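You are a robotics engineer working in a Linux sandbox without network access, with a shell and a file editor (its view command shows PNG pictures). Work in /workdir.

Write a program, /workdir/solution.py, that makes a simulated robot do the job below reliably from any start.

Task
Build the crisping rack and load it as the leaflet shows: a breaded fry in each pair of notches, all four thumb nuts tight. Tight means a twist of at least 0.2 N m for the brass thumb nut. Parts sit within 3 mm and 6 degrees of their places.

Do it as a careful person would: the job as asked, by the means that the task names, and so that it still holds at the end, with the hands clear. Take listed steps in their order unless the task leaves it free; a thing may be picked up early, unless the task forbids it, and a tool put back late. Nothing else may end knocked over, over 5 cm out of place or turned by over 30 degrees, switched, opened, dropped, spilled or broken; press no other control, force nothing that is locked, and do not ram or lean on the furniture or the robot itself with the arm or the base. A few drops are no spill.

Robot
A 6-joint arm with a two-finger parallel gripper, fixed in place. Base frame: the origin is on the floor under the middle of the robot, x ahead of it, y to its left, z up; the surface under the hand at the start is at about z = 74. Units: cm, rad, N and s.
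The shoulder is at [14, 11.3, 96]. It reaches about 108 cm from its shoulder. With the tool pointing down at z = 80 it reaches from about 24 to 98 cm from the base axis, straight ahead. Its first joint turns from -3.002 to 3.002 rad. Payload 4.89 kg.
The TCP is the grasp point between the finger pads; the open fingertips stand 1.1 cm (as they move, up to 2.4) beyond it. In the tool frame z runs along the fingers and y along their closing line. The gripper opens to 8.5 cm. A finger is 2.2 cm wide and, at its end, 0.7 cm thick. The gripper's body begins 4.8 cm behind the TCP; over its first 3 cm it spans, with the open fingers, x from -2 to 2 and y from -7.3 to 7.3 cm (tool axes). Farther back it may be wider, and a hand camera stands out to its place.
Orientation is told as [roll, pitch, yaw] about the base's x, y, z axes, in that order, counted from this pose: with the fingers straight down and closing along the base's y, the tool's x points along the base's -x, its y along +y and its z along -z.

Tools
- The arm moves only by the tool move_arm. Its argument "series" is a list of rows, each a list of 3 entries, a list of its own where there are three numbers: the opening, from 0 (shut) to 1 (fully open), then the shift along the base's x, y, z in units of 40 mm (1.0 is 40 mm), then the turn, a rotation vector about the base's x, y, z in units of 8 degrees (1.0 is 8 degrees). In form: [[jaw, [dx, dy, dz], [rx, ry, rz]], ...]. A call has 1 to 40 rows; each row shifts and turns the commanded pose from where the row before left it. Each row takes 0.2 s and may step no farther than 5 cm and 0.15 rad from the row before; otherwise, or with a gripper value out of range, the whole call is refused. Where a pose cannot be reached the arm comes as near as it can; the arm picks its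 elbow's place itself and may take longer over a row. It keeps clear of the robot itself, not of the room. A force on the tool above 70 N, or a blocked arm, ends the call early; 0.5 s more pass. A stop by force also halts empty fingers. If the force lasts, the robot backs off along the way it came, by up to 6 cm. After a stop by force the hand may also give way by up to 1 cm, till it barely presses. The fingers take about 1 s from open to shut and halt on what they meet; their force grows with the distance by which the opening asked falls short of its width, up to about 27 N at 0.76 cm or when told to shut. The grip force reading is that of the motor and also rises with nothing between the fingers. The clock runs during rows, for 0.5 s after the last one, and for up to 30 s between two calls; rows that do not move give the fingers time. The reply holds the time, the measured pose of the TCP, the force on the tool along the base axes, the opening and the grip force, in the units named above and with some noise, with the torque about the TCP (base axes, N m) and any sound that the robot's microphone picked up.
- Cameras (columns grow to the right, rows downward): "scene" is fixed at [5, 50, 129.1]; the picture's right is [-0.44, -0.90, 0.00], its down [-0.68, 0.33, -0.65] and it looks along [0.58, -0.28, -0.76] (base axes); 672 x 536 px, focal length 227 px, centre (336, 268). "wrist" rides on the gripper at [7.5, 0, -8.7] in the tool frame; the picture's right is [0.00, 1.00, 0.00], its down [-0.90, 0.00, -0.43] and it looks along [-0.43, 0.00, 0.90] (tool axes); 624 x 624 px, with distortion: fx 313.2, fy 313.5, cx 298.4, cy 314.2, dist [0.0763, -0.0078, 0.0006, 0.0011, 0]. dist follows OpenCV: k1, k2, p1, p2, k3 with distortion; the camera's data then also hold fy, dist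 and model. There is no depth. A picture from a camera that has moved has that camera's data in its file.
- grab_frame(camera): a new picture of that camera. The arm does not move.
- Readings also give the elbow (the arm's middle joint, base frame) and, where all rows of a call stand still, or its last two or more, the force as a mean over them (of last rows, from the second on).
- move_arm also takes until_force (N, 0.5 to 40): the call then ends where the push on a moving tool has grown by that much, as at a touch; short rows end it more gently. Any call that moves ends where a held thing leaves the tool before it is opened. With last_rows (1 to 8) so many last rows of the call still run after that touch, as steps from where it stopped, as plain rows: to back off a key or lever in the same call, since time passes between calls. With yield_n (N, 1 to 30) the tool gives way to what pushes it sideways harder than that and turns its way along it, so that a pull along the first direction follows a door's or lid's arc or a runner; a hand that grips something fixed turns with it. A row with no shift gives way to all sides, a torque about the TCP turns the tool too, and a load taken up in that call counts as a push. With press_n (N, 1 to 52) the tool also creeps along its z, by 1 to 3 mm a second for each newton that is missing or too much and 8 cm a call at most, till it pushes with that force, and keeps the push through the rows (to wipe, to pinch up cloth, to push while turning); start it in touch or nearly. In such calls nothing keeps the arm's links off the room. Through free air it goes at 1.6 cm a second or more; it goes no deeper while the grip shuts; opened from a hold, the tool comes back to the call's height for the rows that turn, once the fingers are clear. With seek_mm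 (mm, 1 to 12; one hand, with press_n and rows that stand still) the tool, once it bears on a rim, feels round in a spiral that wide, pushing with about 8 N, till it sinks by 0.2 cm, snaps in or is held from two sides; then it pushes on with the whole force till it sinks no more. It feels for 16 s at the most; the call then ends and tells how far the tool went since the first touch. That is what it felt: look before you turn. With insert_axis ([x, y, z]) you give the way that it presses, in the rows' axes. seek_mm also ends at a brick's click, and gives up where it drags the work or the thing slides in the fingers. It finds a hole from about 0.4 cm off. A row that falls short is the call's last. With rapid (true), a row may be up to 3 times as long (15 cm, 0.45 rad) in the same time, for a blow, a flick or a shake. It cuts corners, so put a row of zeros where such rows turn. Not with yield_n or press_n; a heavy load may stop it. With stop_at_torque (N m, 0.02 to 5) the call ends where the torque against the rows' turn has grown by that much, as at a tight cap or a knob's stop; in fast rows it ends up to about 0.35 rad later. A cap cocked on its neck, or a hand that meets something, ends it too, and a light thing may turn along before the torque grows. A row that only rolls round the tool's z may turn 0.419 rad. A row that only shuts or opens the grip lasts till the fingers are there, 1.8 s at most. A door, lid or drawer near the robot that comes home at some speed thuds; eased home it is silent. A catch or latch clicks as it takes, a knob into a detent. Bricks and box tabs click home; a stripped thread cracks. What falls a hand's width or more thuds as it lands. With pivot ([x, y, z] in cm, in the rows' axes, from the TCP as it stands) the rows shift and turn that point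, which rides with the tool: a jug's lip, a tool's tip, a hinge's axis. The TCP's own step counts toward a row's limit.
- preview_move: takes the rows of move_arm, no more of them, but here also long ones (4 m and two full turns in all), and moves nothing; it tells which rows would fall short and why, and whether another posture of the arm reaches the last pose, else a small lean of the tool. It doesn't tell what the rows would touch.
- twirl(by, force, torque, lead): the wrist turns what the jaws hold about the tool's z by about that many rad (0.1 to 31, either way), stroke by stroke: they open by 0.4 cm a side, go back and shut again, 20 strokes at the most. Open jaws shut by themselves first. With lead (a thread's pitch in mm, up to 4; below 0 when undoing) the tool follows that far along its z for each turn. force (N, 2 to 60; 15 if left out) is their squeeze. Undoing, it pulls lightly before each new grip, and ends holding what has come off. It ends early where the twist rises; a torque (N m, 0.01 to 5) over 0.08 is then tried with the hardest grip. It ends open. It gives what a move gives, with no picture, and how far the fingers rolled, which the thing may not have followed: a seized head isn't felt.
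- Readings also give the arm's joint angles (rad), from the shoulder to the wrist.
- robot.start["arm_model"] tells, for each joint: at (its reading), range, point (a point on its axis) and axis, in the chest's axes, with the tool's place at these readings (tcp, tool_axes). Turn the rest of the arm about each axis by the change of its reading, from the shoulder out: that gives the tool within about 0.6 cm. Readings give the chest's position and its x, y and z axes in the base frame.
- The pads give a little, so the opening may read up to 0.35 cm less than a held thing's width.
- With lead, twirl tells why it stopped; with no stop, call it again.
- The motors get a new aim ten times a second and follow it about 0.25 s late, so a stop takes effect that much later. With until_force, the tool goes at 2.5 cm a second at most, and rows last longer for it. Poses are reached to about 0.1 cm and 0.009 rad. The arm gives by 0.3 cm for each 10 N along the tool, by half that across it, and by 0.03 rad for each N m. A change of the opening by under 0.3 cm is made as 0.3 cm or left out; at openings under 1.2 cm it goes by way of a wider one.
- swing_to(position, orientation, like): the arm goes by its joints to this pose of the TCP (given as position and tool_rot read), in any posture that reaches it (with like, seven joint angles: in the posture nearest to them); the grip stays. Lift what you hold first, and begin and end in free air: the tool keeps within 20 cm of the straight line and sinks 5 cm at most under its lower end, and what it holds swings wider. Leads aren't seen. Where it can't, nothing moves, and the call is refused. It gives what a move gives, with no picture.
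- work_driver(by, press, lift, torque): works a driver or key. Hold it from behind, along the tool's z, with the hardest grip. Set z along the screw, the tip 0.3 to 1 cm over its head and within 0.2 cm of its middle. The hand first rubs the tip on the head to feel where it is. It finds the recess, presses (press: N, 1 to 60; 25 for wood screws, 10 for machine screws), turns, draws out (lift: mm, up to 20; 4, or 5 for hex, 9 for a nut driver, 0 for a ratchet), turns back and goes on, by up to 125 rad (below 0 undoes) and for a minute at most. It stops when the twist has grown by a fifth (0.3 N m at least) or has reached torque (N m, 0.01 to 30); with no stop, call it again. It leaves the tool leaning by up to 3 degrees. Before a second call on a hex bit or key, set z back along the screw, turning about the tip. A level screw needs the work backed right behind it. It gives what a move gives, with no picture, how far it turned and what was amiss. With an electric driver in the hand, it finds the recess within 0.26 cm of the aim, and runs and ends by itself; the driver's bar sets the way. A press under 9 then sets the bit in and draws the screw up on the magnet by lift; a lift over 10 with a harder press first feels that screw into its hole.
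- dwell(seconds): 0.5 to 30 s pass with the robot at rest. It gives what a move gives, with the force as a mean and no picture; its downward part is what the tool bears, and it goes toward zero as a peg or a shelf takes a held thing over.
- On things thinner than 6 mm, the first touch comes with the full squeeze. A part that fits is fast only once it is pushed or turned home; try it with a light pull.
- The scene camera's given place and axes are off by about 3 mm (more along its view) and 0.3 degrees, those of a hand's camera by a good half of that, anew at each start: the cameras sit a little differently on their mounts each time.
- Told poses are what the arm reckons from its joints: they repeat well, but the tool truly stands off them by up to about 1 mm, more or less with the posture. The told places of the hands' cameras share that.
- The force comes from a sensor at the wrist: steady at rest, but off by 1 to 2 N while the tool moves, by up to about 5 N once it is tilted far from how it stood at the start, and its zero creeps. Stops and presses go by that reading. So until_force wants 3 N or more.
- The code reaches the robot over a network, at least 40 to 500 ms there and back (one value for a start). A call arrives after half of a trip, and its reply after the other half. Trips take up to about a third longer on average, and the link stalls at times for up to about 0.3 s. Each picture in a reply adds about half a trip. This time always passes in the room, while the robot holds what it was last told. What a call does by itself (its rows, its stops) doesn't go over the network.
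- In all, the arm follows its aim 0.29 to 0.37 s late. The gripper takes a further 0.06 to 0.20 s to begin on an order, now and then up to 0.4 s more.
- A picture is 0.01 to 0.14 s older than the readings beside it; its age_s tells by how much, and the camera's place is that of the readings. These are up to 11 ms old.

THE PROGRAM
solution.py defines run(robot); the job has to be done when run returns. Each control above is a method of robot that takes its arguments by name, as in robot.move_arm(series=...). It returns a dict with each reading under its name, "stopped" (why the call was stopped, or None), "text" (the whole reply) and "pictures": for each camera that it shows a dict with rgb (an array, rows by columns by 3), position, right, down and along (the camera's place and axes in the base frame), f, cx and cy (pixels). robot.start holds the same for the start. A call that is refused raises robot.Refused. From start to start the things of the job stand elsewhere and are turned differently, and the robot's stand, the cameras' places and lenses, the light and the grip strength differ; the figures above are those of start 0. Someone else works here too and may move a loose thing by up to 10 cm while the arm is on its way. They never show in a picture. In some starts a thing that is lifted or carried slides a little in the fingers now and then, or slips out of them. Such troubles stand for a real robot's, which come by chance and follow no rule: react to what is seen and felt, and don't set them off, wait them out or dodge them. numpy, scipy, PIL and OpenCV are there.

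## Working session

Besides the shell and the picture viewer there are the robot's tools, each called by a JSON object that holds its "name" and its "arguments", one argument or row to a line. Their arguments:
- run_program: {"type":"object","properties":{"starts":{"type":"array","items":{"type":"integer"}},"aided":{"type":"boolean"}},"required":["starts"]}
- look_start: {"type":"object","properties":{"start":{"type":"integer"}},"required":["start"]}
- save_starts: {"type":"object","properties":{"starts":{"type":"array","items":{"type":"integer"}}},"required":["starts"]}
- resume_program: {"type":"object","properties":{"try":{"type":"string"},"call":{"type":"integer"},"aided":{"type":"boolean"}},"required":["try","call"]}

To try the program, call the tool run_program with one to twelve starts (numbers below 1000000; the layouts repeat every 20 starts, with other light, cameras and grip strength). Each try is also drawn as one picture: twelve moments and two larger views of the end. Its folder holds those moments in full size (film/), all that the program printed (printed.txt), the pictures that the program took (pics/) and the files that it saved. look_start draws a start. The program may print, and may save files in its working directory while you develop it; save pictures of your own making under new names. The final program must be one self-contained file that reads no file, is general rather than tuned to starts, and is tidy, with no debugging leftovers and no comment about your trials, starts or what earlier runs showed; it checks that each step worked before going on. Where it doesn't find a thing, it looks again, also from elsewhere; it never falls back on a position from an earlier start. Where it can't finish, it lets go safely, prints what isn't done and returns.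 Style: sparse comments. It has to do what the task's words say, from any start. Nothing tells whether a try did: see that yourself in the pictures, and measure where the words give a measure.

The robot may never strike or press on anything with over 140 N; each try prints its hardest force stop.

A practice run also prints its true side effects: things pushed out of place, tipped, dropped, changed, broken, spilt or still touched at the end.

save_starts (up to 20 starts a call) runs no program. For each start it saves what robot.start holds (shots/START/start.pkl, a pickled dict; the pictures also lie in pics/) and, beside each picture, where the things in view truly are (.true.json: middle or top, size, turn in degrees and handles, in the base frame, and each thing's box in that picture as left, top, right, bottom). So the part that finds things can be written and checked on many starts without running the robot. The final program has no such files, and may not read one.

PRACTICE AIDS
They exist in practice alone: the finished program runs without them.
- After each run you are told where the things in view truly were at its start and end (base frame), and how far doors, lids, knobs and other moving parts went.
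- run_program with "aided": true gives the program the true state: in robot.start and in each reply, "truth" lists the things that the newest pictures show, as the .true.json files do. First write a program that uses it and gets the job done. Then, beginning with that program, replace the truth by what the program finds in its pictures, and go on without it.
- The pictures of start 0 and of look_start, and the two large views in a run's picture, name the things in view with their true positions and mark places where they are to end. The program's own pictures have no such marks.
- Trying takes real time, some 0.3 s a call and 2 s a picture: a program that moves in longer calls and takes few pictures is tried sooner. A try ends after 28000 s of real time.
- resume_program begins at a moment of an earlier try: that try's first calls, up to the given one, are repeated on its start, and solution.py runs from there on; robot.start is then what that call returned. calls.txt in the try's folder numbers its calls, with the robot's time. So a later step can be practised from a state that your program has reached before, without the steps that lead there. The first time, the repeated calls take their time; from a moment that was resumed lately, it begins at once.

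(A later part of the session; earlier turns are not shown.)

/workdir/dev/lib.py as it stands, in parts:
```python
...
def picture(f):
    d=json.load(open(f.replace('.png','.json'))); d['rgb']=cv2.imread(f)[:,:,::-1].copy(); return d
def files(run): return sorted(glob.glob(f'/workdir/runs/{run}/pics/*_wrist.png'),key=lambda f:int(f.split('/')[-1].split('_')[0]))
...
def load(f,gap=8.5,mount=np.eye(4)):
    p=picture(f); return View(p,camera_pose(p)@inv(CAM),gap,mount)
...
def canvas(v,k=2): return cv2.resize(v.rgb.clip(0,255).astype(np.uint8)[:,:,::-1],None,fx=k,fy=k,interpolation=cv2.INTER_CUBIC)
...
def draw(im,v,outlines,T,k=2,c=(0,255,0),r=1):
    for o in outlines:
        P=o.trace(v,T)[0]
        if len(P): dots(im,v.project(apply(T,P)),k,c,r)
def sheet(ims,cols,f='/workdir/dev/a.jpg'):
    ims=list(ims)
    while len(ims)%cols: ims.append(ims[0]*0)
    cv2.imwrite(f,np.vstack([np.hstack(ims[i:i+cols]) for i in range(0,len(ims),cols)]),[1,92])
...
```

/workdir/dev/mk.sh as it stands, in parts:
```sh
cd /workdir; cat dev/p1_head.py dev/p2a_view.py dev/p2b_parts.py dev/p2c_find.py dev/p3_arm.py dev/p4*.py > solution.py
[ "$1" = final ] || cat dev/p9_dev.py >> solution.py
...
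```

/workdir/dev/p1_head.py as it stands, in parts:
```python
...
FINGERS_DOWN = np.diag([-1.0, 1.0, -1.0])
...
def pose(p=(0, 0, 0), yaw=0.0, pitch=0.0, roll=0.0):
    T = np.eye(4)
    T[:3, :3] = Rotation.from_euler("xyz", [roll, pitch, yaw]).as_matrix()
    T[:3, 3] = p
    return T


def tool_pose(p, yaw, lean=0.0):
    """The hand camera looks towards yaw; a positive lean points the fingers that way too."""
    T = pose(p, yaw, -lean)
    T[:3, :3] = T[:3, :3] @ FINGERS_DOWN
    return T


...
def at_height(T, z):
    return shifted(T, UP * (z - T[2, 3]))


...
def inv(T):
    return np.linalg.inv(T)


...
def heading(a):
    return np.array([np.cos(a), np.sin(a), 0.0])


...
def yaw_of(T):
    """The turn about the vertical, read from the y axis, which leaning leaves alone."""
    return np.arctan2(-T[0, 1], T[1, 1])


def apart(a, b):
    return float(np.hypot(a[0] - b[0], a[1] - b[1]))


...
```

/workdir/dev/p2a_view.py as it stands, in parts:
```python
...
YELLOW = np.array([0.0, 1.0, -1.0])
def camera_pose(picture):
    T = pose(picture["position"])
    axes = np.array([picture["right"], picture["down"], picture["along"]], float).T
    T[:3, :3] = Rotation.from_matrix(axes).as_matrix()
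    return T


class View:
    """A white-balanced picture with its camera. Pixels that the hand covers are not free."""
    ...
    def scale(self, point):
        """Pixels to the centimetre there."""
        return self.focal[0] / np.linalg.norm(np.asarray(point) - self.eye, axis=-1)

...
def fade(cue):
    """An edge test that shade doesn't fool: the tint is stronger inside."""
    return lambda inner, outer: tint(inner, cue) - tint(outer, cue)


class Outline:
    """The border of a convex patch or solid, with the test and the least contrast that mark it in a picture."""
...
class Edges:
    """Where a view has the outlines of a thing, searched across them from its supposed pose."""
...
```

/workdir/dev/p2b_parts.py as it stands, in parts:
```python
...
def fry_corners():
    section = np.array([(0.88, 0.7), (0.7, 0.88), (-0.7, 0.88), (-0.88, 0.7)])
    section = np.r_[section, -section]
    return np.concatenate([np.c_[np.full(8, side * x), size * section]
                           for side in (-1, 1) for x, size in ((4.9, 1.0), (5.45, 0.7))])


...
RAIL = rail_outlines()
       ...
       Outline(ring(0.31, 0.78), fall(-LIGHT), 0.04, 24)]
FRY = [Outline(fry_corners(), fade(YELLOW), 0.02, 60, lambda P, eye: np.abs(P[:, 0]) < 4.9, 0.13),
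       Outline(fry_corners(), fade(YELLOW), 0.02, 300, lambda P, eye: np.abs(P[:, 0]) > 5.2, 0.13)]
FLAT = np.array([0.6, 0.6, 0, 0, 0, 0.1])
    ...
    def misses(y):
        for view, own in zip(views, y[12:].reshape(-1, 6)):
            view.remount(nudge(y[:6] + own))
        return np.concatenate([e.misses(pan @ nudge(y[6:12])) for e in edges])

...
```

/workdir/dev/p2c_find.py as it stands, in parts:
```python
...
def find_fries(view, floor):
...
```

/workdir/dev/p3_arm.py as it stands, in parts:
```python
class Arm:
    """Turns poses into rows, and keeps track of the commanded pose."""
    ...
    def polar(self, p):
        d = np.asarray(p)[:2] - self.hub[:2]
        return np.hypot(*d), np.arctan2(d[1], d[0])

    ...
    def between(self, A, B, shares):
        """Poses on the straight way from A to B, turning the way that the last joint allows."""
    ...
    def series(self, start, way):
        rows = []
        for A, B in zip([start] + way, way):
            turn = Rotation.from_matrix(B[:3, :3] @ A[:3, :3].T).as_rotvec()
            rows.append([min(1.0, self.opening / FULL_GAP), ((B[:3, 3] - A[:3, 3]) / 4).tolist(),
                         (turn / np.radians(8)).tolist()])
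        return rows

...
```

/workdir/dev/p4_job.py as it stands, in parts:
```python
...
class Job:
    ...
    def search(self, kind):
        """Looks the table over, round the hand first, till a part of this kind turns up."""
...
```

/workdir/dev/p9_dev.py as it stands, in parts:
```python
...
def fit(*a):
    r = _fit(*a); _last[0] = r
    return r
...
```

View /workdir/runs/009_start4/film.png

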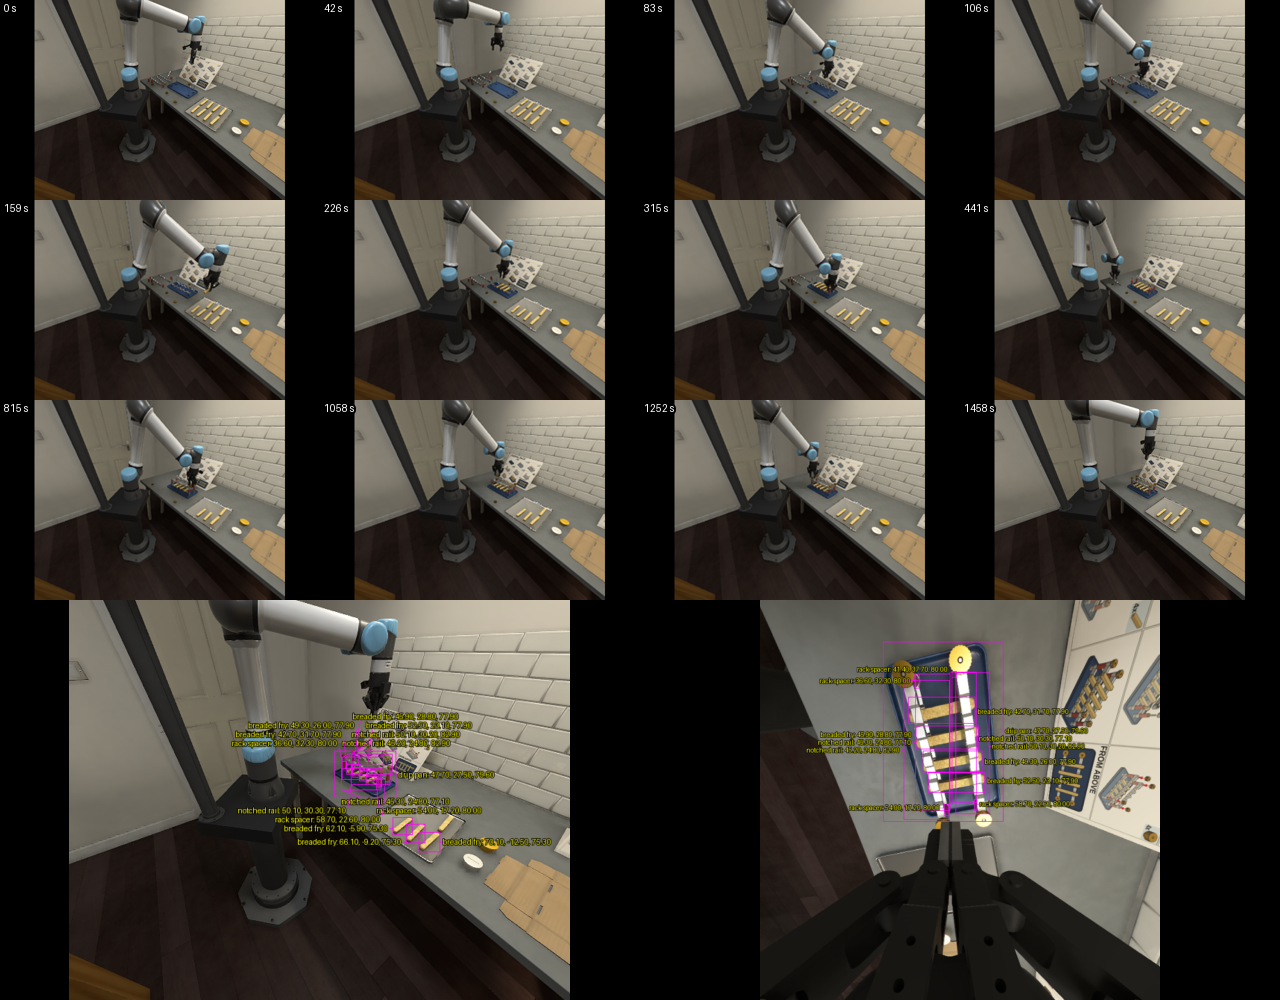

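```bash
cd /workdir && sed -n '76,122p' runs/009_start4/log.txt | cut -c1-235; ls runs/009_start4/pics | head -n 40 | grep png | tr '\n' ' '
```

```text
   #29 move_arm 2  t 72.3 [50.17, 30.33, 88.46] [0.003, 0.01, -0.721] F [-0.1, -0.2, -0.3] gap 1.4 25.0 
   #30 move_arm 20 {'until_force': 8.0} t 77.5 [50.2, 30.31, 78.87] [0.003, 0.003, -0.721] F [-1.8, -0.6, 5.2] gap 1.4 24.4 
   = lower <50.15 30.23 78.77|0.004 0.012 -0.720> 8.00 -> 0.00 
  < thread_on -> True 
  #31 move_arm 3  t 80.2 [50.2, 30.31, 78.87] [0.003, 0.003, -0.721] F [-0.3, 0.0, 0.7] gap 2.35 0.1 
 < place -> True 
 #32 move_arm 7  t 82.7 [50.15, 30.35, 88.77] [0.002, 0.012, -0.721] F [-0.2, -0.1, 0.1] gap 2.35 0.0 
 #33 picture wrist
 = follow_pan view -> <47.76 27.58 73.99|0.000 0.000 2.422> sup 0.93 seen 0.61
 = seated view rail <0.00 -3.60 3.10|0.000 0.000 0.000> -> (<50.16 30.37 77.06|-0.000 0.000 2.422> 0.10) sup 0.84 seen 1.00
< fill -> <0.00 -3.60 3.10|0.000 0.000 0.000> 
> fill rail (<0.00 3.60 3.10|0.000 0.000 0.000>)
 = choose rail (<0.00 3.60 3.10|0.000 0.000 0.000>) -> (rail<31.09 64.83 74.90|0.000 0.000 1.472> <0.00 3.60 3.10|0.000 0.000 0.000>) 
 > pick rail<31.09 64.83 74.90|0.000 0.000 1.472> <0.00 3.60 3.10|0.000 0.000 0.000>
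  #34 move_arm 20  t 88.5 [31.14, 64.86, 88.77] [0.001, -0.001, 1.471] F [-0.3, 0.2, 0.4] gap 2.83 0.0 
  #35 picture wrist
  stock 2 of ffffffffrrrsssstttt
  #36 move_arm 7  t 91.9 [31.12, 65.03, 79.11] [0.001, -0.001, 1.471] F [-0.6, 0.1, 1.2] gap 2.83 0.1 
  #37 move_arm 5 {'until_force': 4.0} t 94.0 [31.14, 64.96, 76.61] [0.001, -0.001, 1.471] F [-0.1, 0.0, 0.8] gap 2.83 0.0 
  = lower <31.08 64.95 76.72|0.000 0.000 1.472> 4.00 -> 0.00 
  #38 move_arm 3  t 96.1 [31.14, 64.96, 76.57] [0.001, -0.001, 1.471] F [-0.2, 0.1, 0.8] gap 1.4 24.8 
  #39 picture wrist
  = see_held view (0.30 0.20 0 0 0 0.01) -> True sup 0.33 seen 0.46 held <0.44 0.04 2.07|0.003 0.004 0.000>
 < pick -> True 
 > place <0.00 3.60 3.10|0.000 0.000 0.000>
  > line_up <0.00 3.60 3.10|0.000 0.000 0.000> 3.14
   #40 move_arm 8  t 100.0 [31.11, 64.96, 89.41] [0.001, -0.001, 1.471] F [-0.2, -0.1, -1.3] gap 1.4 24.9 
   #41 move_arm 20  t 105.1 [45.73, 24.56, 89.4] [0.0, -0.002, -0.719] F [-0.6, 0.3, -0.8] gap 1.4 25.2 
   #42 picture wrist
   = see_held view (0.30 0.10 0.30 0.01 0.05 0.01) -> True sup 0.67 seen 0.45 held <0.45 0.04 2.04|0.003 0.011 0.000>
   = follow_pan view -> <47.82 27.50 74.02|0.000 0.000 2.422> sup 0.94 seen 0.56
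  < line_up -> <45.74 24.48 79.17|0.003 -0.011 -0.720> 
  > thread_on <0.00 3.60 3.10|0.000 0.000 0.000> <45.74 24.48 79.17|0.003 -0.011 -0.720> False
   #43 move_arm 2  t 107.3 [45.77, 24.48, 88.65] [0.002, -0.011, -0.719] F [-0.4, 0.5, -0.3] gap 1.4 24.9 
   #44 move_arm 20 {'until_force': 8.0} t 109.1 [45.85, 24.48, 87.87] [0.002, -0.01, -0.717] F [0.0, 0.1, 0.9] gap 1.4 25.0 stopped in row 4: the force on the tool changed by as much as was asked; the commanded pose now lies on the row
   #45 move_arm 18 {'until_force': 8.0} t 110.6 [45.83, 24.47, 87.87] [0.002, -0.012, -0.717] F [-0.3, -0.2, 1.9] gap 1.4 24.4 stopped in row 3: the force on the tool changed by as much as was asked; the commanded pose now lies on the 
   #46 move_arm 18 {'until_force': 8.0} t 112.0 [45.84, 24.46, 87.87] [0.002, -0.012, -0.717] F [0.0, -0.4, 1.7] gap 1.4 24.0 stopped in row 3: the force on the tool changed by as much as was asked; the commanded pose now lies on the r
   = lower <45.74 24.48 79.02|0.003 -0.011 -0.720> 8.00 -> 8.85 
  < thread_on -> False 
  > line_up <0.00 3.60 3.10|0.000 0.000 0.000> 3.14
   #47 move_arm 1  t 113.3 [45.78, 24.45, 89.4] [0.001, -0.01, -0.719] F [-0.6, 0.1, -0.8] gap 1.4 24.4 
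   #48 move_arm 2  t 114.9 [45.79, 24.45, 89.41] [0.001, -0.01, -0.719] F [-0.4, 0.2, -0.9] gap 1.4 24.4 
   #49 picture wrist
   = see_held view (0.30 0.10 0.30 0.01 0.05 0.01) -> True sup 0.65 seen 0.45 held <0.44 0.04 2.05|0.003 0.018 -0.000>
   = follow_pan view -> <47.84 27.51 74.01|0.000 0.000 2.422> sup 0.94 seen 0.56
  < line_up -> <45.75 24.50 79.18|0.003 -0.018 -0.720> 
  > thread_on <0.00 3.60 3.10|0.000 0.000 0.000> <45.75 24.50 79.18|0.003 -0.018 -0.720> True
000_scene.png 000_wrist.png 001_scene.png 003_wrist.png 006_wrist.png 008_wrist.png 011_wrist.png 014_wrist.png 016_wrist.png 019_wrist.png 021_wrist.png 024_wrist.png 027_wrist.png 032_wrist.png 037_wrist.png 044_wrist.png 047_wrist.png 052_wrist.png 056_wrist.png 065_wrist.png 
```

```bash
cd /workdir && sed -n '123,132p' runs/009_start4/log.txt | cut -c1-500; cat > dev/loglib.py <<'E'
import re
def pics(run):
    """[(call, file, gap, following log lines)] for the wrist pictures of a run."""
    L=open(f'/workdir/runs/{run}/log.txt').read().split('\n'); F=files(run)[1:]; out=[]; gap=8.5
    for i,l in enumerate(L):
        m=re.search(r' gap ([\d.]+)',l)
        if m and '#' in l: gap=float(m[1])
        m=re.match(r' *#(\d+) picture wrist',l)
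        if m:
            nxt=[]
            for x in L[i+1:]:
                if x.strip().startswith('#'): break
                nxt.append(x.strip())
            out.append((int(m[1]),F[len(out)] if len(out)<len(F) else None,gap,nxt))
    return out
def parse(s,tool=False):
    v=[float(x) for x in s.strip('<>').replace('|',' ').split()]
    T=pose(v[:3],v[5],v[4],v[3])
    if tool: T[:3,:3]=T[:3,:3]@FINGERS_DOWN
    return T
def poses(l): return re.findall(r'<-?\d[^<>]*\|[^<>]*>',l)
def cal(run): return pickle.load(open(f'/workdir/runs/{run}/cal.pkl','rb'))
def view_at(run,call):
    M,pan,cam=cal(run)
    c,f,gap,nxt=[p for p in pics(run) if p[0]==call][0]
    p=picture(f); return View(p,camera_pose(p)@inv(cam),gap,M),nxt
E
cat > dev/t13.py <<'E'
exec(open('/workdir/dev/lib.py').read()); exec(open('/workdir/dev/loglib.py').read())
run='009_start4'
print(len(pics(run)),len(files(run)))
ims=[]
for call in (25,39):
    try: v,nxt=view_at(run,call)
    except Exception as e: print([p[0] for p in pics(run)][:16]); raise
    l=[x for x in nxt if 'see_held' in x][0]
    H=parse(poses(l)[0],True); im=canvas(v,1); 
    ims.append(im.copy()); draw(im,v,RAIL,v.tool@H,1); ims.append(im)
sheet([i[:520,150:450] for i in ims],4)
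E
python3 dev/t13.py
```

```text
   #50 move_arm 2  t 117.0 [45.79, 24.52, 88.78] [0.002, -0.019, -0.719] F [-0.4, 0.3, -0.5] gap 1.4 24.8 
   #51 move_arm 20 {'until_force': 8.0} t 118.9 [45.84, 24.53, 87.83] [0.002, -0.017, -0.717] F [-0.3, 0.2, 1.4] gap 1.4 24.3 stopped in row 5: the force on the tool changed by as much as was asked; the commanded pose now lies on the row's line, as far along as the tool got
   #52 move_arm 18 {'until_force': 8.0} t 120.4 [45.83, 24.53, 87.83] [0.002, -0.017, -0.719] F [-0.2, 0.0, 1.4] gap 1.4 24.5 stopped in row 3: the force on the tool changed by as much as was asked; the commanded pose now lies on the row's line, as far along as the tool got
   #53 move_arm 18 {'until_force': 8.0} t 121.8 [45.83, 24.53, 87.83] [0.002, -0.017, -0.717] F [-0.2, 0.0, 0.8] gap 1.4 25.1 stopped in row 3: the force on the tool changed by as much as was asked; the commanded pose now lies on the row's line, as far along as the tool got
   = lower <45.75 24.50 79.03|0.003 -0.018 -0.720> 8.00 -> 8.80 
   #54 move_arm 4 {'press_n': 6.0, 'seek_mm': 3.0} t 134.0 [45.19, 24.96, 83.84] [0.031, -0.15, -0.721] F [-2.2, 0.2, 5.4] gap 1.4 24.8 the tool went since the first touch: [-0.63, 0.46, -4.01]
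   #55 move_arm 10 {'until_force': 8.0} t 137.1 [45.19, 24.97, 78.9] [0.03, -0.148, -0.723] F [-0.1, -0.4, 2.0] gap 1.4 24.5 
   = lower <45.19 24.96 79.03|0.031 -0.150 -0.721> 8.00 -> 0.00 
  < thread_on -> True 
  #56 move_arm 3  t 139.2 [45.17, 24.99, 78.9] [0.024, -0.155, -0.714] F [-0.8, 0.3, 0.7] gap 2.35 0.0 
102 103
```

View /workdir/dev/a.jpg

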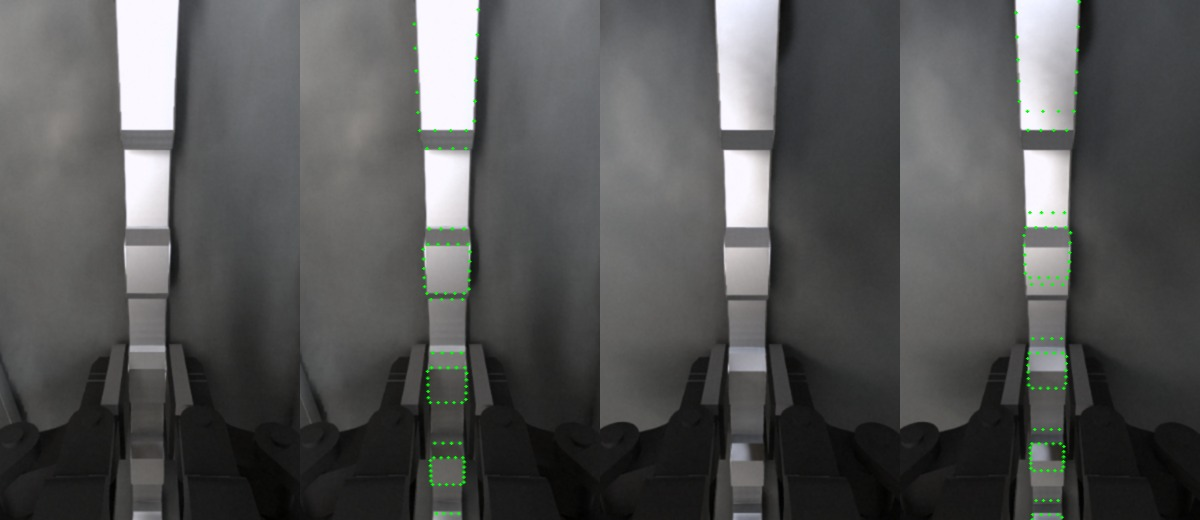

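```bash
cd /workdir && cat dev/p1_head.py dev/p3_arm.py > solution.py && cat >> solution.py <<'E'

import re, time
def run(robot):
    arm = Arm(robot)
    az = arm.polar(arm.aim[:3, 3])[1]
    out = open('log.txt', 'w')
    for z in (77, 83, 89, 95, 104):
        res = []
        for turn in (-2.4, -1.57, -0.8, 0, 0.8, 1.57, 2.4, 3.0):
            way = [tool_pose(at_height(pose(arm.hub + r * heading(az)), z)[:3, 3], az + turn) for r in np.arange(44, 19, -1.0)]
            pre = arm.between(arm.aim, way[0], [0.25, 0.5, 0.75])[0]
            t = time.time()
            r = robot.preview_move(series=arm.series(arm.aim, pre + way))
            out.write('%s %s %.1f %s %s\n' % (z, turn, time.time() - t, [k for k in r], r['text'][:400]))
    out.close()
E
```

```text
(no output)
```

{"name": "run_program", "arguments": {
  "starts": [0]
}}

```text
start 0: the program ran to its end; ended at 6 s after 40 calls; force stops 0; side effects: none; picture: runs/010_start0/film.png
truly, at the start (base frame, cm): drip pan middle [54.5, 25.3, 79.6], turned -40.0 degrees; notched rail middle [17.3, 33.2, 74.9], turned -36.0 degrees; rack spacer middle [28.9, 49.4, 76.0], turned 177.0 degrees; notched rail middle [22.3, 37.1, 74.9], turned -46.0 degrees; rack spacer middle [33.9, 62.7, 76.0], turned 103.0 degrees; notched rail middle [26.5, 41.9, 74.9], turned -35.0 degrees; rack spacer middle [52.3, 48.1, 76.0], turned -71.0 degrees; notched rail middle [43.4, 57.4, 74.9], turned -121.0 degrees; rack spacer middle [28.8, 21.3, 76.0], turned 179.0 degrees; breaded fry middle [67.8, 0.8, 75.3], turned -47.0 degrees; breaded fry middle [71.2, -3.2, 75.3], turned -51.0 degrees; breaded fry middle [74.5, -7.1, 75.3], turned -48.0 degrees; breaded fry middle [77.9, -11.1, 75.3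], turned -52.0 degrees; breaded fry middle [78.0, 9.5, 75.3], turned -50.0 degrees; breaded fry middle [81.3, 5.5, 75.3], turned -46.0 degrees; breaded fry middle [84.7, 1.6, 75.3], turned -51.0 degrees
truly, at the end (base frame, cm): drip pan middle [54.5, 25.3, 79.6], turned -40.0 degrees; notched rail middle [17.3, 33.2, 74.9], turned -36.0 degrees; rack spacer middle [28.9, 49.4, 76.0], turned 177.0 degrees; notched rail middle [22.3, 37.1, 74.9], turned -46.0 degrees; rack spacer middle [33.9, 62.7, 76.0], turned 103.0 degrees; notched rail middle [26.5, 41.9, 74.9], turned -35.0 degrees; rack spacer middle [52.3, 48.1, 76.0], turned -71.0 degrees; notched rail middle [43.4, 57.4, 74.9], turned -121.0 degrees; rack spacer middle [28.8, 21.3, 76.0], turned 179.0 degrees; breaded fry middle [67.8, 0.8, 75.3], turned -47.0 degrees; breaded fry middle [71.2, -3.2, 75.3], turned -51.0 degrees; breaded fry middle [74.5, -7.1, 75.3], turned -48.0 degrees; breaded fry middle [77.9, -11.1, 75.3], turned -52.0 degrees; breaded fry middle [78.0, 9.5, 75.3], turned -50.0 degrees; breaded fry middle [81.3, 5.5, 75.3], turned -46.0 degrees; breaded fry middle [84.7, 1.6, 75.3], turned -51.0 degrees
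```

```bash
cd /workdir && head -n 2 runs/010_start0/log.txt | cut -c1-600; python3 - <<'E'
import re
txt=open('/workdir/runs/010_start0/log.txt').read()
for m in re.finditer(r'^(\d+) (-?[\d.]+) [\d.]+ \[.*?\] (.*?)(?=^\d+ -?[\d.]+ [\d.]+ \[|\Z)',txt,re.S|re.M):
    r=re.search(r'rows? (\d+)',m[3]); print(m[1],m[2], 44-(int(r[1])-4) if r else None, re.sub(r'[\d.,]+','',m[3])[-110:].replace('\n',' ') if m[2] in('0',) else '', end=' | ' if m[2]!='3.0' else '\n')
E
```

```text
77 -2.4 0.4 ['stopped', 'text', 'would fall short', 'pictures'] would fall short: row 21, 22, 23, 24, 25, 26, 27, 28 (row 21: the arm would meet the robot's body; short by 0.4 cm and 0.0 rad; another posture of the arm reaches the last pose)
77 -1.57 0.4 ['stopped', 'text', 'would fall short', 'pictures'] would fall short: row 21, 22, 23, 24, 25, 26, 27, 28 (row 21: the arm would meet the robot's body; short by 0.4 cm and 0.0 rad; another posture of the arm reaches the last pose)
77 -2.4 27  | 77 -1.57 27  | 77 -0.8 27  | 77 0 27 the arm would meet the robot's body; short by  cm and  rad; another posture of the arm reaches the last pose)  | 77 0.8 27  | 77 1.57 27  | 77 2.4 27  | 77 3.0 27 
83 -2.4 24  | 83 -1.57 24  | 83 -0.8 24  | 83 0 24 clear posture reaches the last pose from here; it does with the tool turned by [-  ] rad about the base axes)  | 83 0.8 24  | 83 1.57 24  | 83 2.4 24  | 83 3.0 24 
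89 -2.4 20  | 89 -1.57 None  | 89 -0.8 22  | 89 0 None every row is in reach  | 89 0.8 20  | 89 1.57 None  | 89 2.4 21  | 89 3.0 None 
95 -2.4 20  | 95 -1.57 None  | 95 -0.8 None  | 95 0 None every row is in reach  | 95 0.8 20  | 95 1.57 None  | 95 2.4 21  | 95 3.0 None 
104 -2.4 None  | 104 -1.57 None  | 104 -0.8 None  | 104 0 None every row is in reach  | 104 0.8 None  | 104 1.57 None  | 104 2.4 21  | 104 3.0 None 
```

```bash
cd /workdir && cat dev/p1_head.py dev/p3_arm.py > solution.py && cat >> solution.py <<'E'

import re, time
def run(robot):
    arm = Arm(robot)
    out = open('log.txt', 'w')
    out.write('%s\n' % robot.start['pictures']['scene']['position'])
    for z in (77, 83, 89, 95, 104):
        res = []
        for az in (-1.2, -0.8, -0.4, 0, 0.4, 0.7, 0.9, 1.1, 1.3, 1.5, 1.7):
            way = [tool_pose(at_height(pose(arm.hub + r * heading(az)), z)[:3, 3], az) for r in np.arange(54, 19, -1.0)]
            pre = arm.between(arm.aim, way[0], [0.25, 0.5, 0.75])[0]
            r = robot.preview_move(series=arm.series(arm.aim, pre + way))
            m = re.search(r'short: row ([\d, ]+)', r['text'])
            rows = [54 - (int(x) - 4) for x in m[1].replace(',', ' ').split()] if m else []
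            res.append('%d-%d' % (rows[0], rows[-1]) if rows else '-')
        out.write('%s %s\n' % (z, ' '.join('%6s' % x for x in res)))
    out.close()
E
python3 - <<'E'
import pickle,json,numpy as np,glob
for k in range(20):
    s=pickle.load(open('/workdir/shots/%d/start.pkl'%k,'rb'))
    t=json.load(open(glob.glob('/workdir/shots/%d/pics/*scene.true.json'%k)[0]))
    t=t if isinstance(t,list) else t.get('things',t)
    P=[(np.hypot(x['centre'][0]-6,x['centre'][1]),np.arctan2(x['centre'][1],x['centre'][0]-6)) for x in t]
    P=np.array(P); i=P[:,0].argmin(); j=P[:,1].argmax()
    print(k,np.round(s['pictures']['scene']['position']).tolist(),'near r %.0f az %.2f'%tuple(P[i]),'left r %.0f az %.2f'%tuple(P[j]),'min az %.2f'%P[:,1].min(),'far %.0f'%P[:,0].max())
E
```

```text
0 [5.0, 50.0, 129.0] near r 31 az 0.75 left r 35 az 1.24 min az -0.15 far 79
1 [40.0, -65.0, 145.0] near r 42 az 0.92 left r 74 az 0.95 min az -0.10 far 91
2 [40.0, 65.0, 145.0] near r 39 az 0.20 left r 73 az 1.19 min az -0.10 far 80
3 [40.0, 50.0, 145.0] near r 42 az 0.98 left r 42 az 0.98 min az -0.13 far 90
4 [40.0, -65.0, 129.0] near r 37 az 0.94 left r 40 az 1.50 min az -0.19 far 70
5 [40.0, -65.0, 129.0] near r 35 az 1.23 left r 35 az 1.23 min az -0.10 far 81
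6 [5.0, 50.0, 129.0] near r 43 az 0.87 left r 79 az 1.05 min az -0.02 far 87
7 [40.0, 65.0, 129.0] near r 50 az 0.91 left r 91 az 0.91 min az -0.04 far 98
8 [22.0, 65.0, 129.0] near r 46 az 0.80 left r 76 az 0.96 min az -0.12 far 96
9 [22.0, 65.0, 129.0] near r 41 az 1.30 left r 41 az 1.30 min az -0.04 far 80
10 [5.0, -50.0, 145.0] near r 35 az 1.07 left r 58 az 1.16 min az -0.14 far 82
11 [22.0, -65.0, 145.0] near r 33 az 1.16 left r 41 az 1.22 min az -0.20 far 73
12 [5.0, 50.0, 145.0] near r 37 az 0.63 left r 41 az 1.31 min az -0.15 far 76
13 [40.0, -65.0, 145.0] near r 38 az 0.95 left r 38 az 0.95 min az -0.19 far 91
14 [22.0, -50.0, 129.0] near r 46 az 0.76 left r 88 az 1.02 min az -0.04 far 90
15 [22.0, 65.0, 145.0] near r 36 az 0.98 left r 66 az 1.02 min az -0.17 far 84
16 [22.0, 50.0, 145.0] near r 37 az 0.90 left r 46 az 0.91 min az -0.13 far 89
17 [22.0, 65.0, 129.0] near r 39 az 1.14 left r 43 az 1.18 min az -0.10 far 80
18 [22.0, 50.0, 129.0] near r 34 az 0.52 left r 35 az 1.11 min az -0.14 far 84
19 [40.0, 65.0, 129.0] near r 32 az 0.27 left r 32 az 0.27 min az -0.97 far 86
```

{"name": "run_program", "arguments": {
  "starts": [4]
}}

```text
start 4: the program ran to its end; ended at 24 s after 55 calls; force stops 0; side effects: none; picture: runs/011_start4/film.png
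truly, at the start (base frame, cm): drip pan middle [47.8, 27.6, 79.6], turned -41.0 degrees; notched rail middle [16.2, 41.8, 74.9], turned -48.0 degrees; rack spacer middle [8.9, 40.0, 76.0], turned -132.0 degrees; notched rail middle [31.1, 64.9, 74.9], turned 84.0 degrees; rack spacer middle [34.7, 51.3, 76.0], turned -30.0 degrees; notched rail middle [21.8, 45.7, 74.9], turned -53.0 degrees; rack spacer middle [13.2, 37.8, 76.0], turned -76.0 degrees; notched rail middle [25.9, 51.3, 74.9], turned -46.0 degrees; rack spacer middle [27.7, 29.6, 76.0], turned 171.0 degrees; breaded fry middle [58.1, -2.6, 75.3], turned -38.0 degrees; breaded fry middle [62.1, -5.9, 75.3], turned -42.0 degrees; breaded fry middle [66.1, -9.2, 75.3], turned -39.0 degrees; breaded fry middle [70.1, -12.5, 75.3], turned -43.0 degrees; breaded fry middle [66.6, 7.8, 75.3], turned -41.0 degrees; breaded fry middle [70.6, 4.4, 75.3], turned -37.0 degrees; breaded fry middle [74.6, 1.1, 75.3], turned -42.0 degrees
truly, at the end (base frame, cm): drip pan middle [47.8, 27.6, 79.6], turned -41.0 degrees; notched rail middle [16.2, 41.8, 74.9], turned -48.0 degrees; rack spacer middle [8.9, 40.0, 76.0], turned -132.0 degrees; notched rail middle [31.1, 64.9, 74.9], turned 84.0 degrees; rack spacer middle [34.7, 51.3, 76.0], turned -30.0 degrees; notched rail middle [21.8, 45.7, 74.9], turned -53.0 degrees; rack spacer middle [13.2, 37.8, 76.0], turned -76.0 degrees; notched rail middle [25.9, 51.3, 74.9], turned -46.0 degrees; rack spacer middle [27.7, 29.6, 76.0], turned 171.0 degrees; breaded fry middle [58.1, -2.6, 75.3], turned -38.0 degrees; breaded fry middle [62.1, -5.9, 75.3], turned -42.0 degrees; breaded fry middle [66.1, -9.2, 75.3], turned -39.0 degrees; breaded fry middle [70.1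, -12.5, 75.3], turned -43.0 degrees; breaded fry middle [66.6, 7.8, 75.3], turned -41.0 degrees; breaded fry middle [70.6, 4.4, 75.3], turned -37.0 degrees; breaded fry middle [74.6, 1.1, 75.3], turned -42.0 degrees
```

```bash
cd /workdir && cat runs/011_start4/log.txt; grep -n -E '#(259|261|262|266) ' runs/009_start4/log.txt | cut -c1-60; grep -c 'out of reach' runs/009_start4/log.txt; python3 -c "
import pickle,numpy as np
for k in range(20):
  s=pickle.load(open('shots/%d/start.pkl'%k,'rb')); print(k,np.round(s['arm_model']['at'],2).tolist(), s['chest position'])" | head -n 8
```

```text
[ 40.  -65.  129.1]
77  26-20  27-20  26-20  26-20  26-20  26-20  26-20  26-20  26-20  27-20  26-20
83  24-20  24-20  24-20  24-20  24-20  23-20  24-20  24-20  26-20  26-20  26-20
89      -      -      -      -      -      -      -  29-20  31-20  32-20  31-20
95      -      -      -      -      -      -      -  33-20  35-20  35-20  36-20
104      -      -      -      -      -      -      -  37-20  38-20  38-20  39-20
592:  #259 move_arm 15  t 969.0 [20.91, 27.54, 91.07] [-0.00
595:  #261 move_arm 5  t 971.3 [20.91, 27.53, 91.08] [0.0, -
596:  #262 move_arm 9  t 974.2 [15.13, 33.02, 78.96] [0.002,
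605:   #266 move_arm 8  t 981.8 [15.11, 33.02, 89.34] [-0.00
5
0 [-0.62, 0.22, 0.0, 1.59, 1.81, 1.57, -0.62] [-0.0, 0.01, 95.99]
1 [0.67, 0.2, 0.0, 1.6, 1.8, 1.57, 0.67] [-0.02, 0.0, 96.0]
2 [-0.63, -0.02, 0.0, 1.62, 1.6, 1.57, -0.63] [0.0, 0.01, 95.99]
3 [0.81, -0.25, 0.0, 1.81, 1.55, 1.57, 0.82] [-0.01, -0.01, 95.99]
4 [0.31, 0.13, 0.0, 1.71, 1.84, 1.57, 0.31] [-0.01, -0.0, 96.0]
5 [0.8, -0.16, 0.0, 1.85, 1.69, 1.57, 0.8] [0.01, 0.0, 96.02]
6 [-0.58, -0.22, 0.0, 1.93, 1.71, 1.57, -0.58] [-0.01, -0.0, 96.0]
7 [0.75, 0.04, 0.0, 1.73, 1.77, 1.57, 0.75] [0.01, 0.0, 96.0]
```

```bash
cd /workdir && cat > dev/t13.py <<'E'
exec(open('/workdir/dev/lib.py').read()); exec(open('/workdir/dev/loglib.py').read())
run='009_start4'
P=[p for p in pics(run) if any('see_held' in x for x in p[3]) and 1.5<p[2]<1.75]
ims=[]
for p in P[:4]:
    v,nxt=view_at(run,p[0])
    l=[x for x in nxt if 'see_held' in x][0]
    if len(ims)%2==0: H=parse(poses(l)[0],True)
    im=canvas(v,1); draw(im,v,FRY,v.tool@H,1); ims.append(im)
    T,s,_=fit([v],FRY,v.tool@H,[0.3,0.1,0.3,0.005,0.05,0.01],0.25); F=inv(v.tool)@T; print(p[0],F[:3,3],F[2,0],s)
sheet([i[60:560,190:420] for i in ims],4)
E
python3 dev/t13.py
```

```text
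Traceback (most recent call last):
  File "/workdir/dev/t13.py", line 11, in <module>
    sheet([i[60:560,190:420] for i in ims],4)
    ~~~~~^^^^^^^^^^^^^^^^^^^^^^^^^^^^^^^^^^^^
  File "<string>", line 27, in sheet
ValueError: need at least one array to concatenate
```

View /workdir/dev/a.jpg

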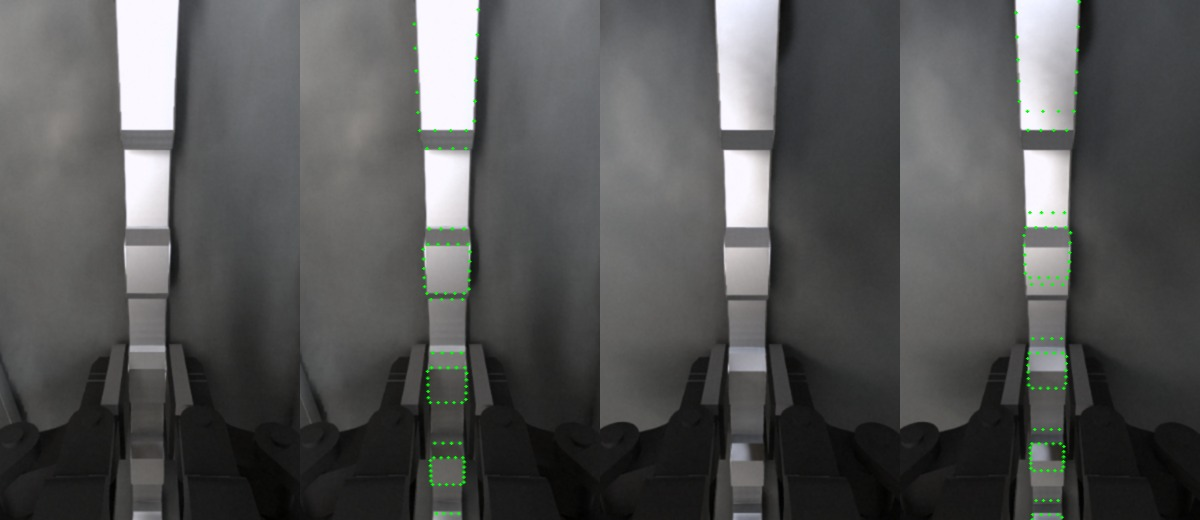

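```bash
cd /workdir && grep -A16 '> pick fry' runs/009_start4/log.txt | grep -E '#' | head -n 24 | cut -c1-140; sed -i 's/1.5<p\[2\]<1.75/1.45<p[2]<1.84 and 60<p[0]<125/' dev/t13.py; python3 dev/t13.py
```

```text
  #59 move_arm 16  t 146.8 [66.69, 7.82, 88.85] [-0.002, -0.005, 0.843] F [-0.6, 0.5, 0.2] gap 3.24 0.1 
  #60 picture wrist
  #61 move_arm 6  t 149.9 [66.54, 7.81, 79.55] [0.0, -0.003, 0.86] F [-0.6, 0.2, 0.7] gap 3.24 0.1 
  #62 move_arm 5 {'until_force': 4.0} t 152.0 [66.55, 7.78, 77.11] [0.0, -0.005, 0.86] F [-0.7, 0.3, 0.9] gap 3.24 0.0 
  #63 move_arm 3  t 155.2 [66.55, 7.79, 77.11] [0.0, -0.005, 0.86] F [-0.4, 0.5, 0.9] gap 1.76 3.1 
  #64 picture wrist
   #65 move_arm 8  t 158.5 [66.52, 7.8, 89.16] [0.004, 0.0, 0.861] F [-0.6, 0.1, -0.4] gap 1.76 3.4 
   #66 move_arm 9  t 161.4 [52.65, 23.17, 89.21] [0.0, -0.005, 0.843] F [0.0, 0.0, 0.0] gap 1.76 3.5 
   #67 picture wrist
  #73 move_arm 10  t 174.2 [70.72, 4.42, 88.91] [0.0, 0.0, 0.901] F [-0.6, 0.0, 0.7] gap 3.31 0.1 
  #74 picture wrist
  #75 move_arm 6  t 177.4 [70.61, 4.47, 79.64] [0.0, -0.003, 0.93] F [-0.3, 0.2, 0.7] gap 3.31 0.0 
  #76 move_arm 5 {'until_force': 4.0} t 179.5 [70.64, 4.47, 77.21] [0.0, -0.003, 0.93] F [-0.1, -0.1, 1.1] gap 3.31 0.0 
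  #77 move_arm 3  t 181.6 [70.63, 4.47, 77.21] [0.0, -0.003, 0.93] F [-0.1, -0.3, 1.1] gap 1.76 2.9 
  #78 picture wrist
   #79 move_arm 8  t 184.9 [70.6, 4.47, 89.36] [0.003, 0.002, 0.93] F [0.0, 0.3, -0.4] gap 1.76 2.2 
   #80 move_arm 11  t 188.3 [49.37, 26.13, 89.33] [0.005, -0.003, 0.847] F [0.1, -0.4, 0.1] gap 1.76 2.8 
   #81 picture wrist
  #87 move_arm 13  t 201.7 [74.46, 1.28, 88.93] [0.002, 0.003, 0.848] F [-0.3, 0.5, 0.6] gap 3.31 0.1 
  #88 picture wrist
  #89 move_arm 6  t 204.8 [74.59, 1.2, 79.68] [0.002, 0.003, 0.848] F [-0.3, -0.6, 0.0] gap 3.31 0.1 
  #90 move_arm 5 {'until_force': 4.0} t 206.9 [74.61, 1.19, 77.24] [0.002, 0.003, 0.848] F [-0.1, 0.2, 0.2] gap 3.31 0.0 
  #91 move_arm 3  t 209.7 [74.61, 1.19, 77.24] [0.002, 0.002, 0.848] F [-0.2, 0.2, 0.5] gap 1.76 3.6 
  #92 picture wrist
64 [-0.127  0.068  2.252] -0.07777839324978268 1.0
67 [-0.121  0.048  2.228] -0.0820202048545743 0.9768692760625983
78 [-0.082  0.058  2.247] -0.06281933119575045 1.0
81 [-0.09   0.047  2.498] -0.06320185971298688 1.0
```

View /workdir/dev/a.jpg

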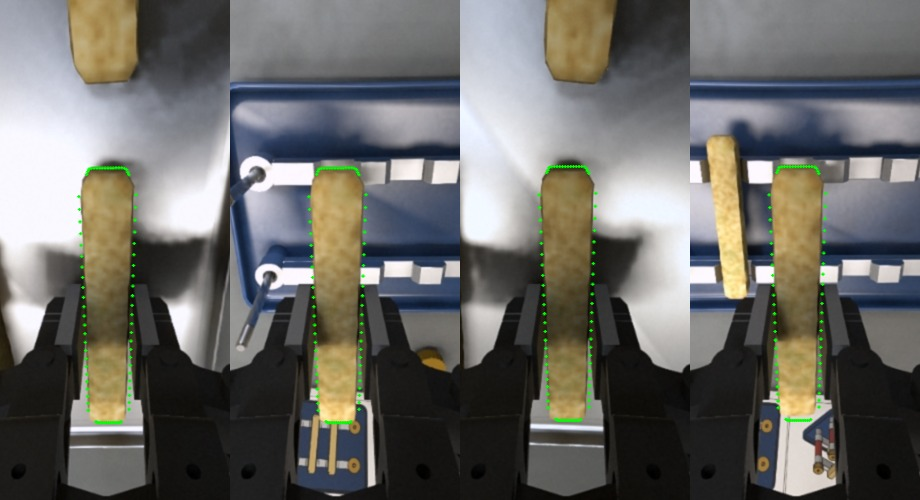

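```bash
cd /workdir && cat > dev/t14.py <<'E'
exec(open('/workdir/dev/lib.py').read()); exec(open('/workdir/dev/loglib.py').read())
from scipy.optimize import minimize
run='009_start4'
cases=[]
for p in pics(run):
    if 58<p[0]<118:
        v,nxt=view_at(run,p[0])
        for l in nxt:
            if 'see_held' in l and v.tool[2,3]<80: cases.append((v,v.tool@parse(poses(l)[0],True),'held'))
            if 'seated' in l:
                T=parse(poses(l)[1]); cases.append((v,pose([T[0,3],T[1,3],77.9],yaw_of(T)),'seat'))
        if any('stock' in l for l in nxt):
            for T,s in find_fries(v,74.4):
                if apart(T[:3,3],v.tool[:3,3])<16: cases.append((v,T,'tray'))
print(len(cases))
def model(q):
    w,h,c,L,t,s=q
    sec=np.array([(w,h-c),(w-c,h),(c-w,h),(-w,h-c)]); sec=np.r_[sec,-sec]
    C=np.concatenate([np.c_[np.full(8,side*x),size*sec] for side in(-1,1) for x,size in((L-t,1.0),(L,s))])
    return [Outline(C,fade(YELLOW),0.02,60,lambda P,eye:np.abs(P[:,0])<4.7,0.13),Outline(C,fade(YELLOW),0.02,300,lambda P,eye:np.abs(P[:,0])>4.9,0.13)]
def cost(q):
    O=model(q); tot=0
    for v,T,_ in cases:
        T,s,_=fit([v],O,T,[.3,.3,0,0,0,.05],0.15)
        e=Edges(v,O,T,6); m=e.misses(T)/v.scale(T[:3,3])
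        tot+=(e.weights@np.minimum(np.abs(m),0.15))/e.weights.sum()
    return tot/len(cases)
q=np.array([.88,.88,.18,5.45,.55,.7]); print(cost(q))
r=minimize(cost,q,method='Nelder-Mead',options=dict(maxfev=140,initial_simplex=[q]+[q+np.eye(6)[i]*d for i,d in enumerate([-.07,-.07,.08,-.1,-.2,.1])]))
print(r.x,r.fun)
O=model(r.x)
for v,T,k in cases:
    if k!='tray':
        F,s,_=fit([v],O,T,[0.3,0.1,0.3,0.005,0.05,0.01],0.25); print(k,(inv(T)@F)[:3,3],(inv(T)@F)[2,0].round(3),s)
E
time python3 dev/t14.py
```

```text
19
0.048151275537591326
[0.828 0.888 0.275 5.467 0.404 0.69 ] 0.03346960624888499
held [ 0.022 -0.029 -0.102] 0.019 1.0
seat [ 0.012 -0.003  0.676] 0.066 0.9716981132075472
held [ 0.009 -0.035 -0.025] 0.008 1.0
seat [ 0.032 -0.004  0.824] 0.084 0.9813084112149533
held [-0.007 -0.028 -0.011] 0.008 0.999892104828303
seat [ 0.011 -0.004  0.697] 0.073 0.9811320754716981
held [-0.021 -0.019  0.119] -0.019 0.990622142365738
seat [ 0.006 -0.001  0.715] 0.076 0.9813084112149533
real	0m11.057s
user	0m11.074s
sys	0m0.152s
```

```bash
cd /workdir && python3 - <<'E'
import re
s=open('dev/p2b_parts.py').read()
s=s.replace("section = np.array([(0.88, 0.7), (0.7, 0.88), (-0.7, 0.88), (-0.88, 0.7)])","section = np.array([(0.83, 0.61), (0.55, 0.89), (-0.55, 0.89), (-0.83, 0.61)])")
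s=s.replace("((4.9, 1.0), (5.45, 0.7))","((5.06, 1.0), (5.47, 0.69))").replace("np.abs(P[:, 0]) < 4.9, 0.13","np.abs(P[:, 0]) < 4.7, 0.13").replace("np.abs(P[:, 0]) > 5.2, 0.13","np.abs(P[:, 0]) > 4.9, 0.13")
open('dev/p2b_parts.py','w').write(s)
E
cat > dev/t13.py <<'E'
exec(open('/workdir/dev/lib.py').read()); exec(open('/workdir/dev/loglib.py').read())
run='009_start4'; ims=[]
for p in pics(run):
    for l in p[3]:
        if 'seated view fry' in l:
            v,_=view_at(run,p[0]); T=parse(poses(l)[1]); T=pose([T[0,3],T[1,3],77.9],yaw_of(T))
            T,s,_=fit([v],FRY,T,[.3,.3,0,0,0,.05],0.25); print(T[:3,3],s, v.eye, v.tool[:3,3])
            im=canvas(v,3); draw(im,v,FRY,T,3); ims.append(im[350:1150,750:1050])
sheet(ims,4)
E
python3 dev/t13.py
```

```text
[52.602 23.17  77.9  ] 0.7987900049554699 [48.371 18.404 98.014] [52.756 23.303 89.006]
[49.319 26.063 77.9  ] 0.8043848895965662 [44.876 21.188 97.917] [49.435 26.187 89.051]
[45.939 29.004 77.9  ] 0.8679245283018868 [41.829 24.42  98.19 ] [46.145 29.174 89.073]
[42.683 31.884 77.9  ] 0.8357855611985563 [38.539 27.173 98.202] [42.887 32.035 89.156]
```

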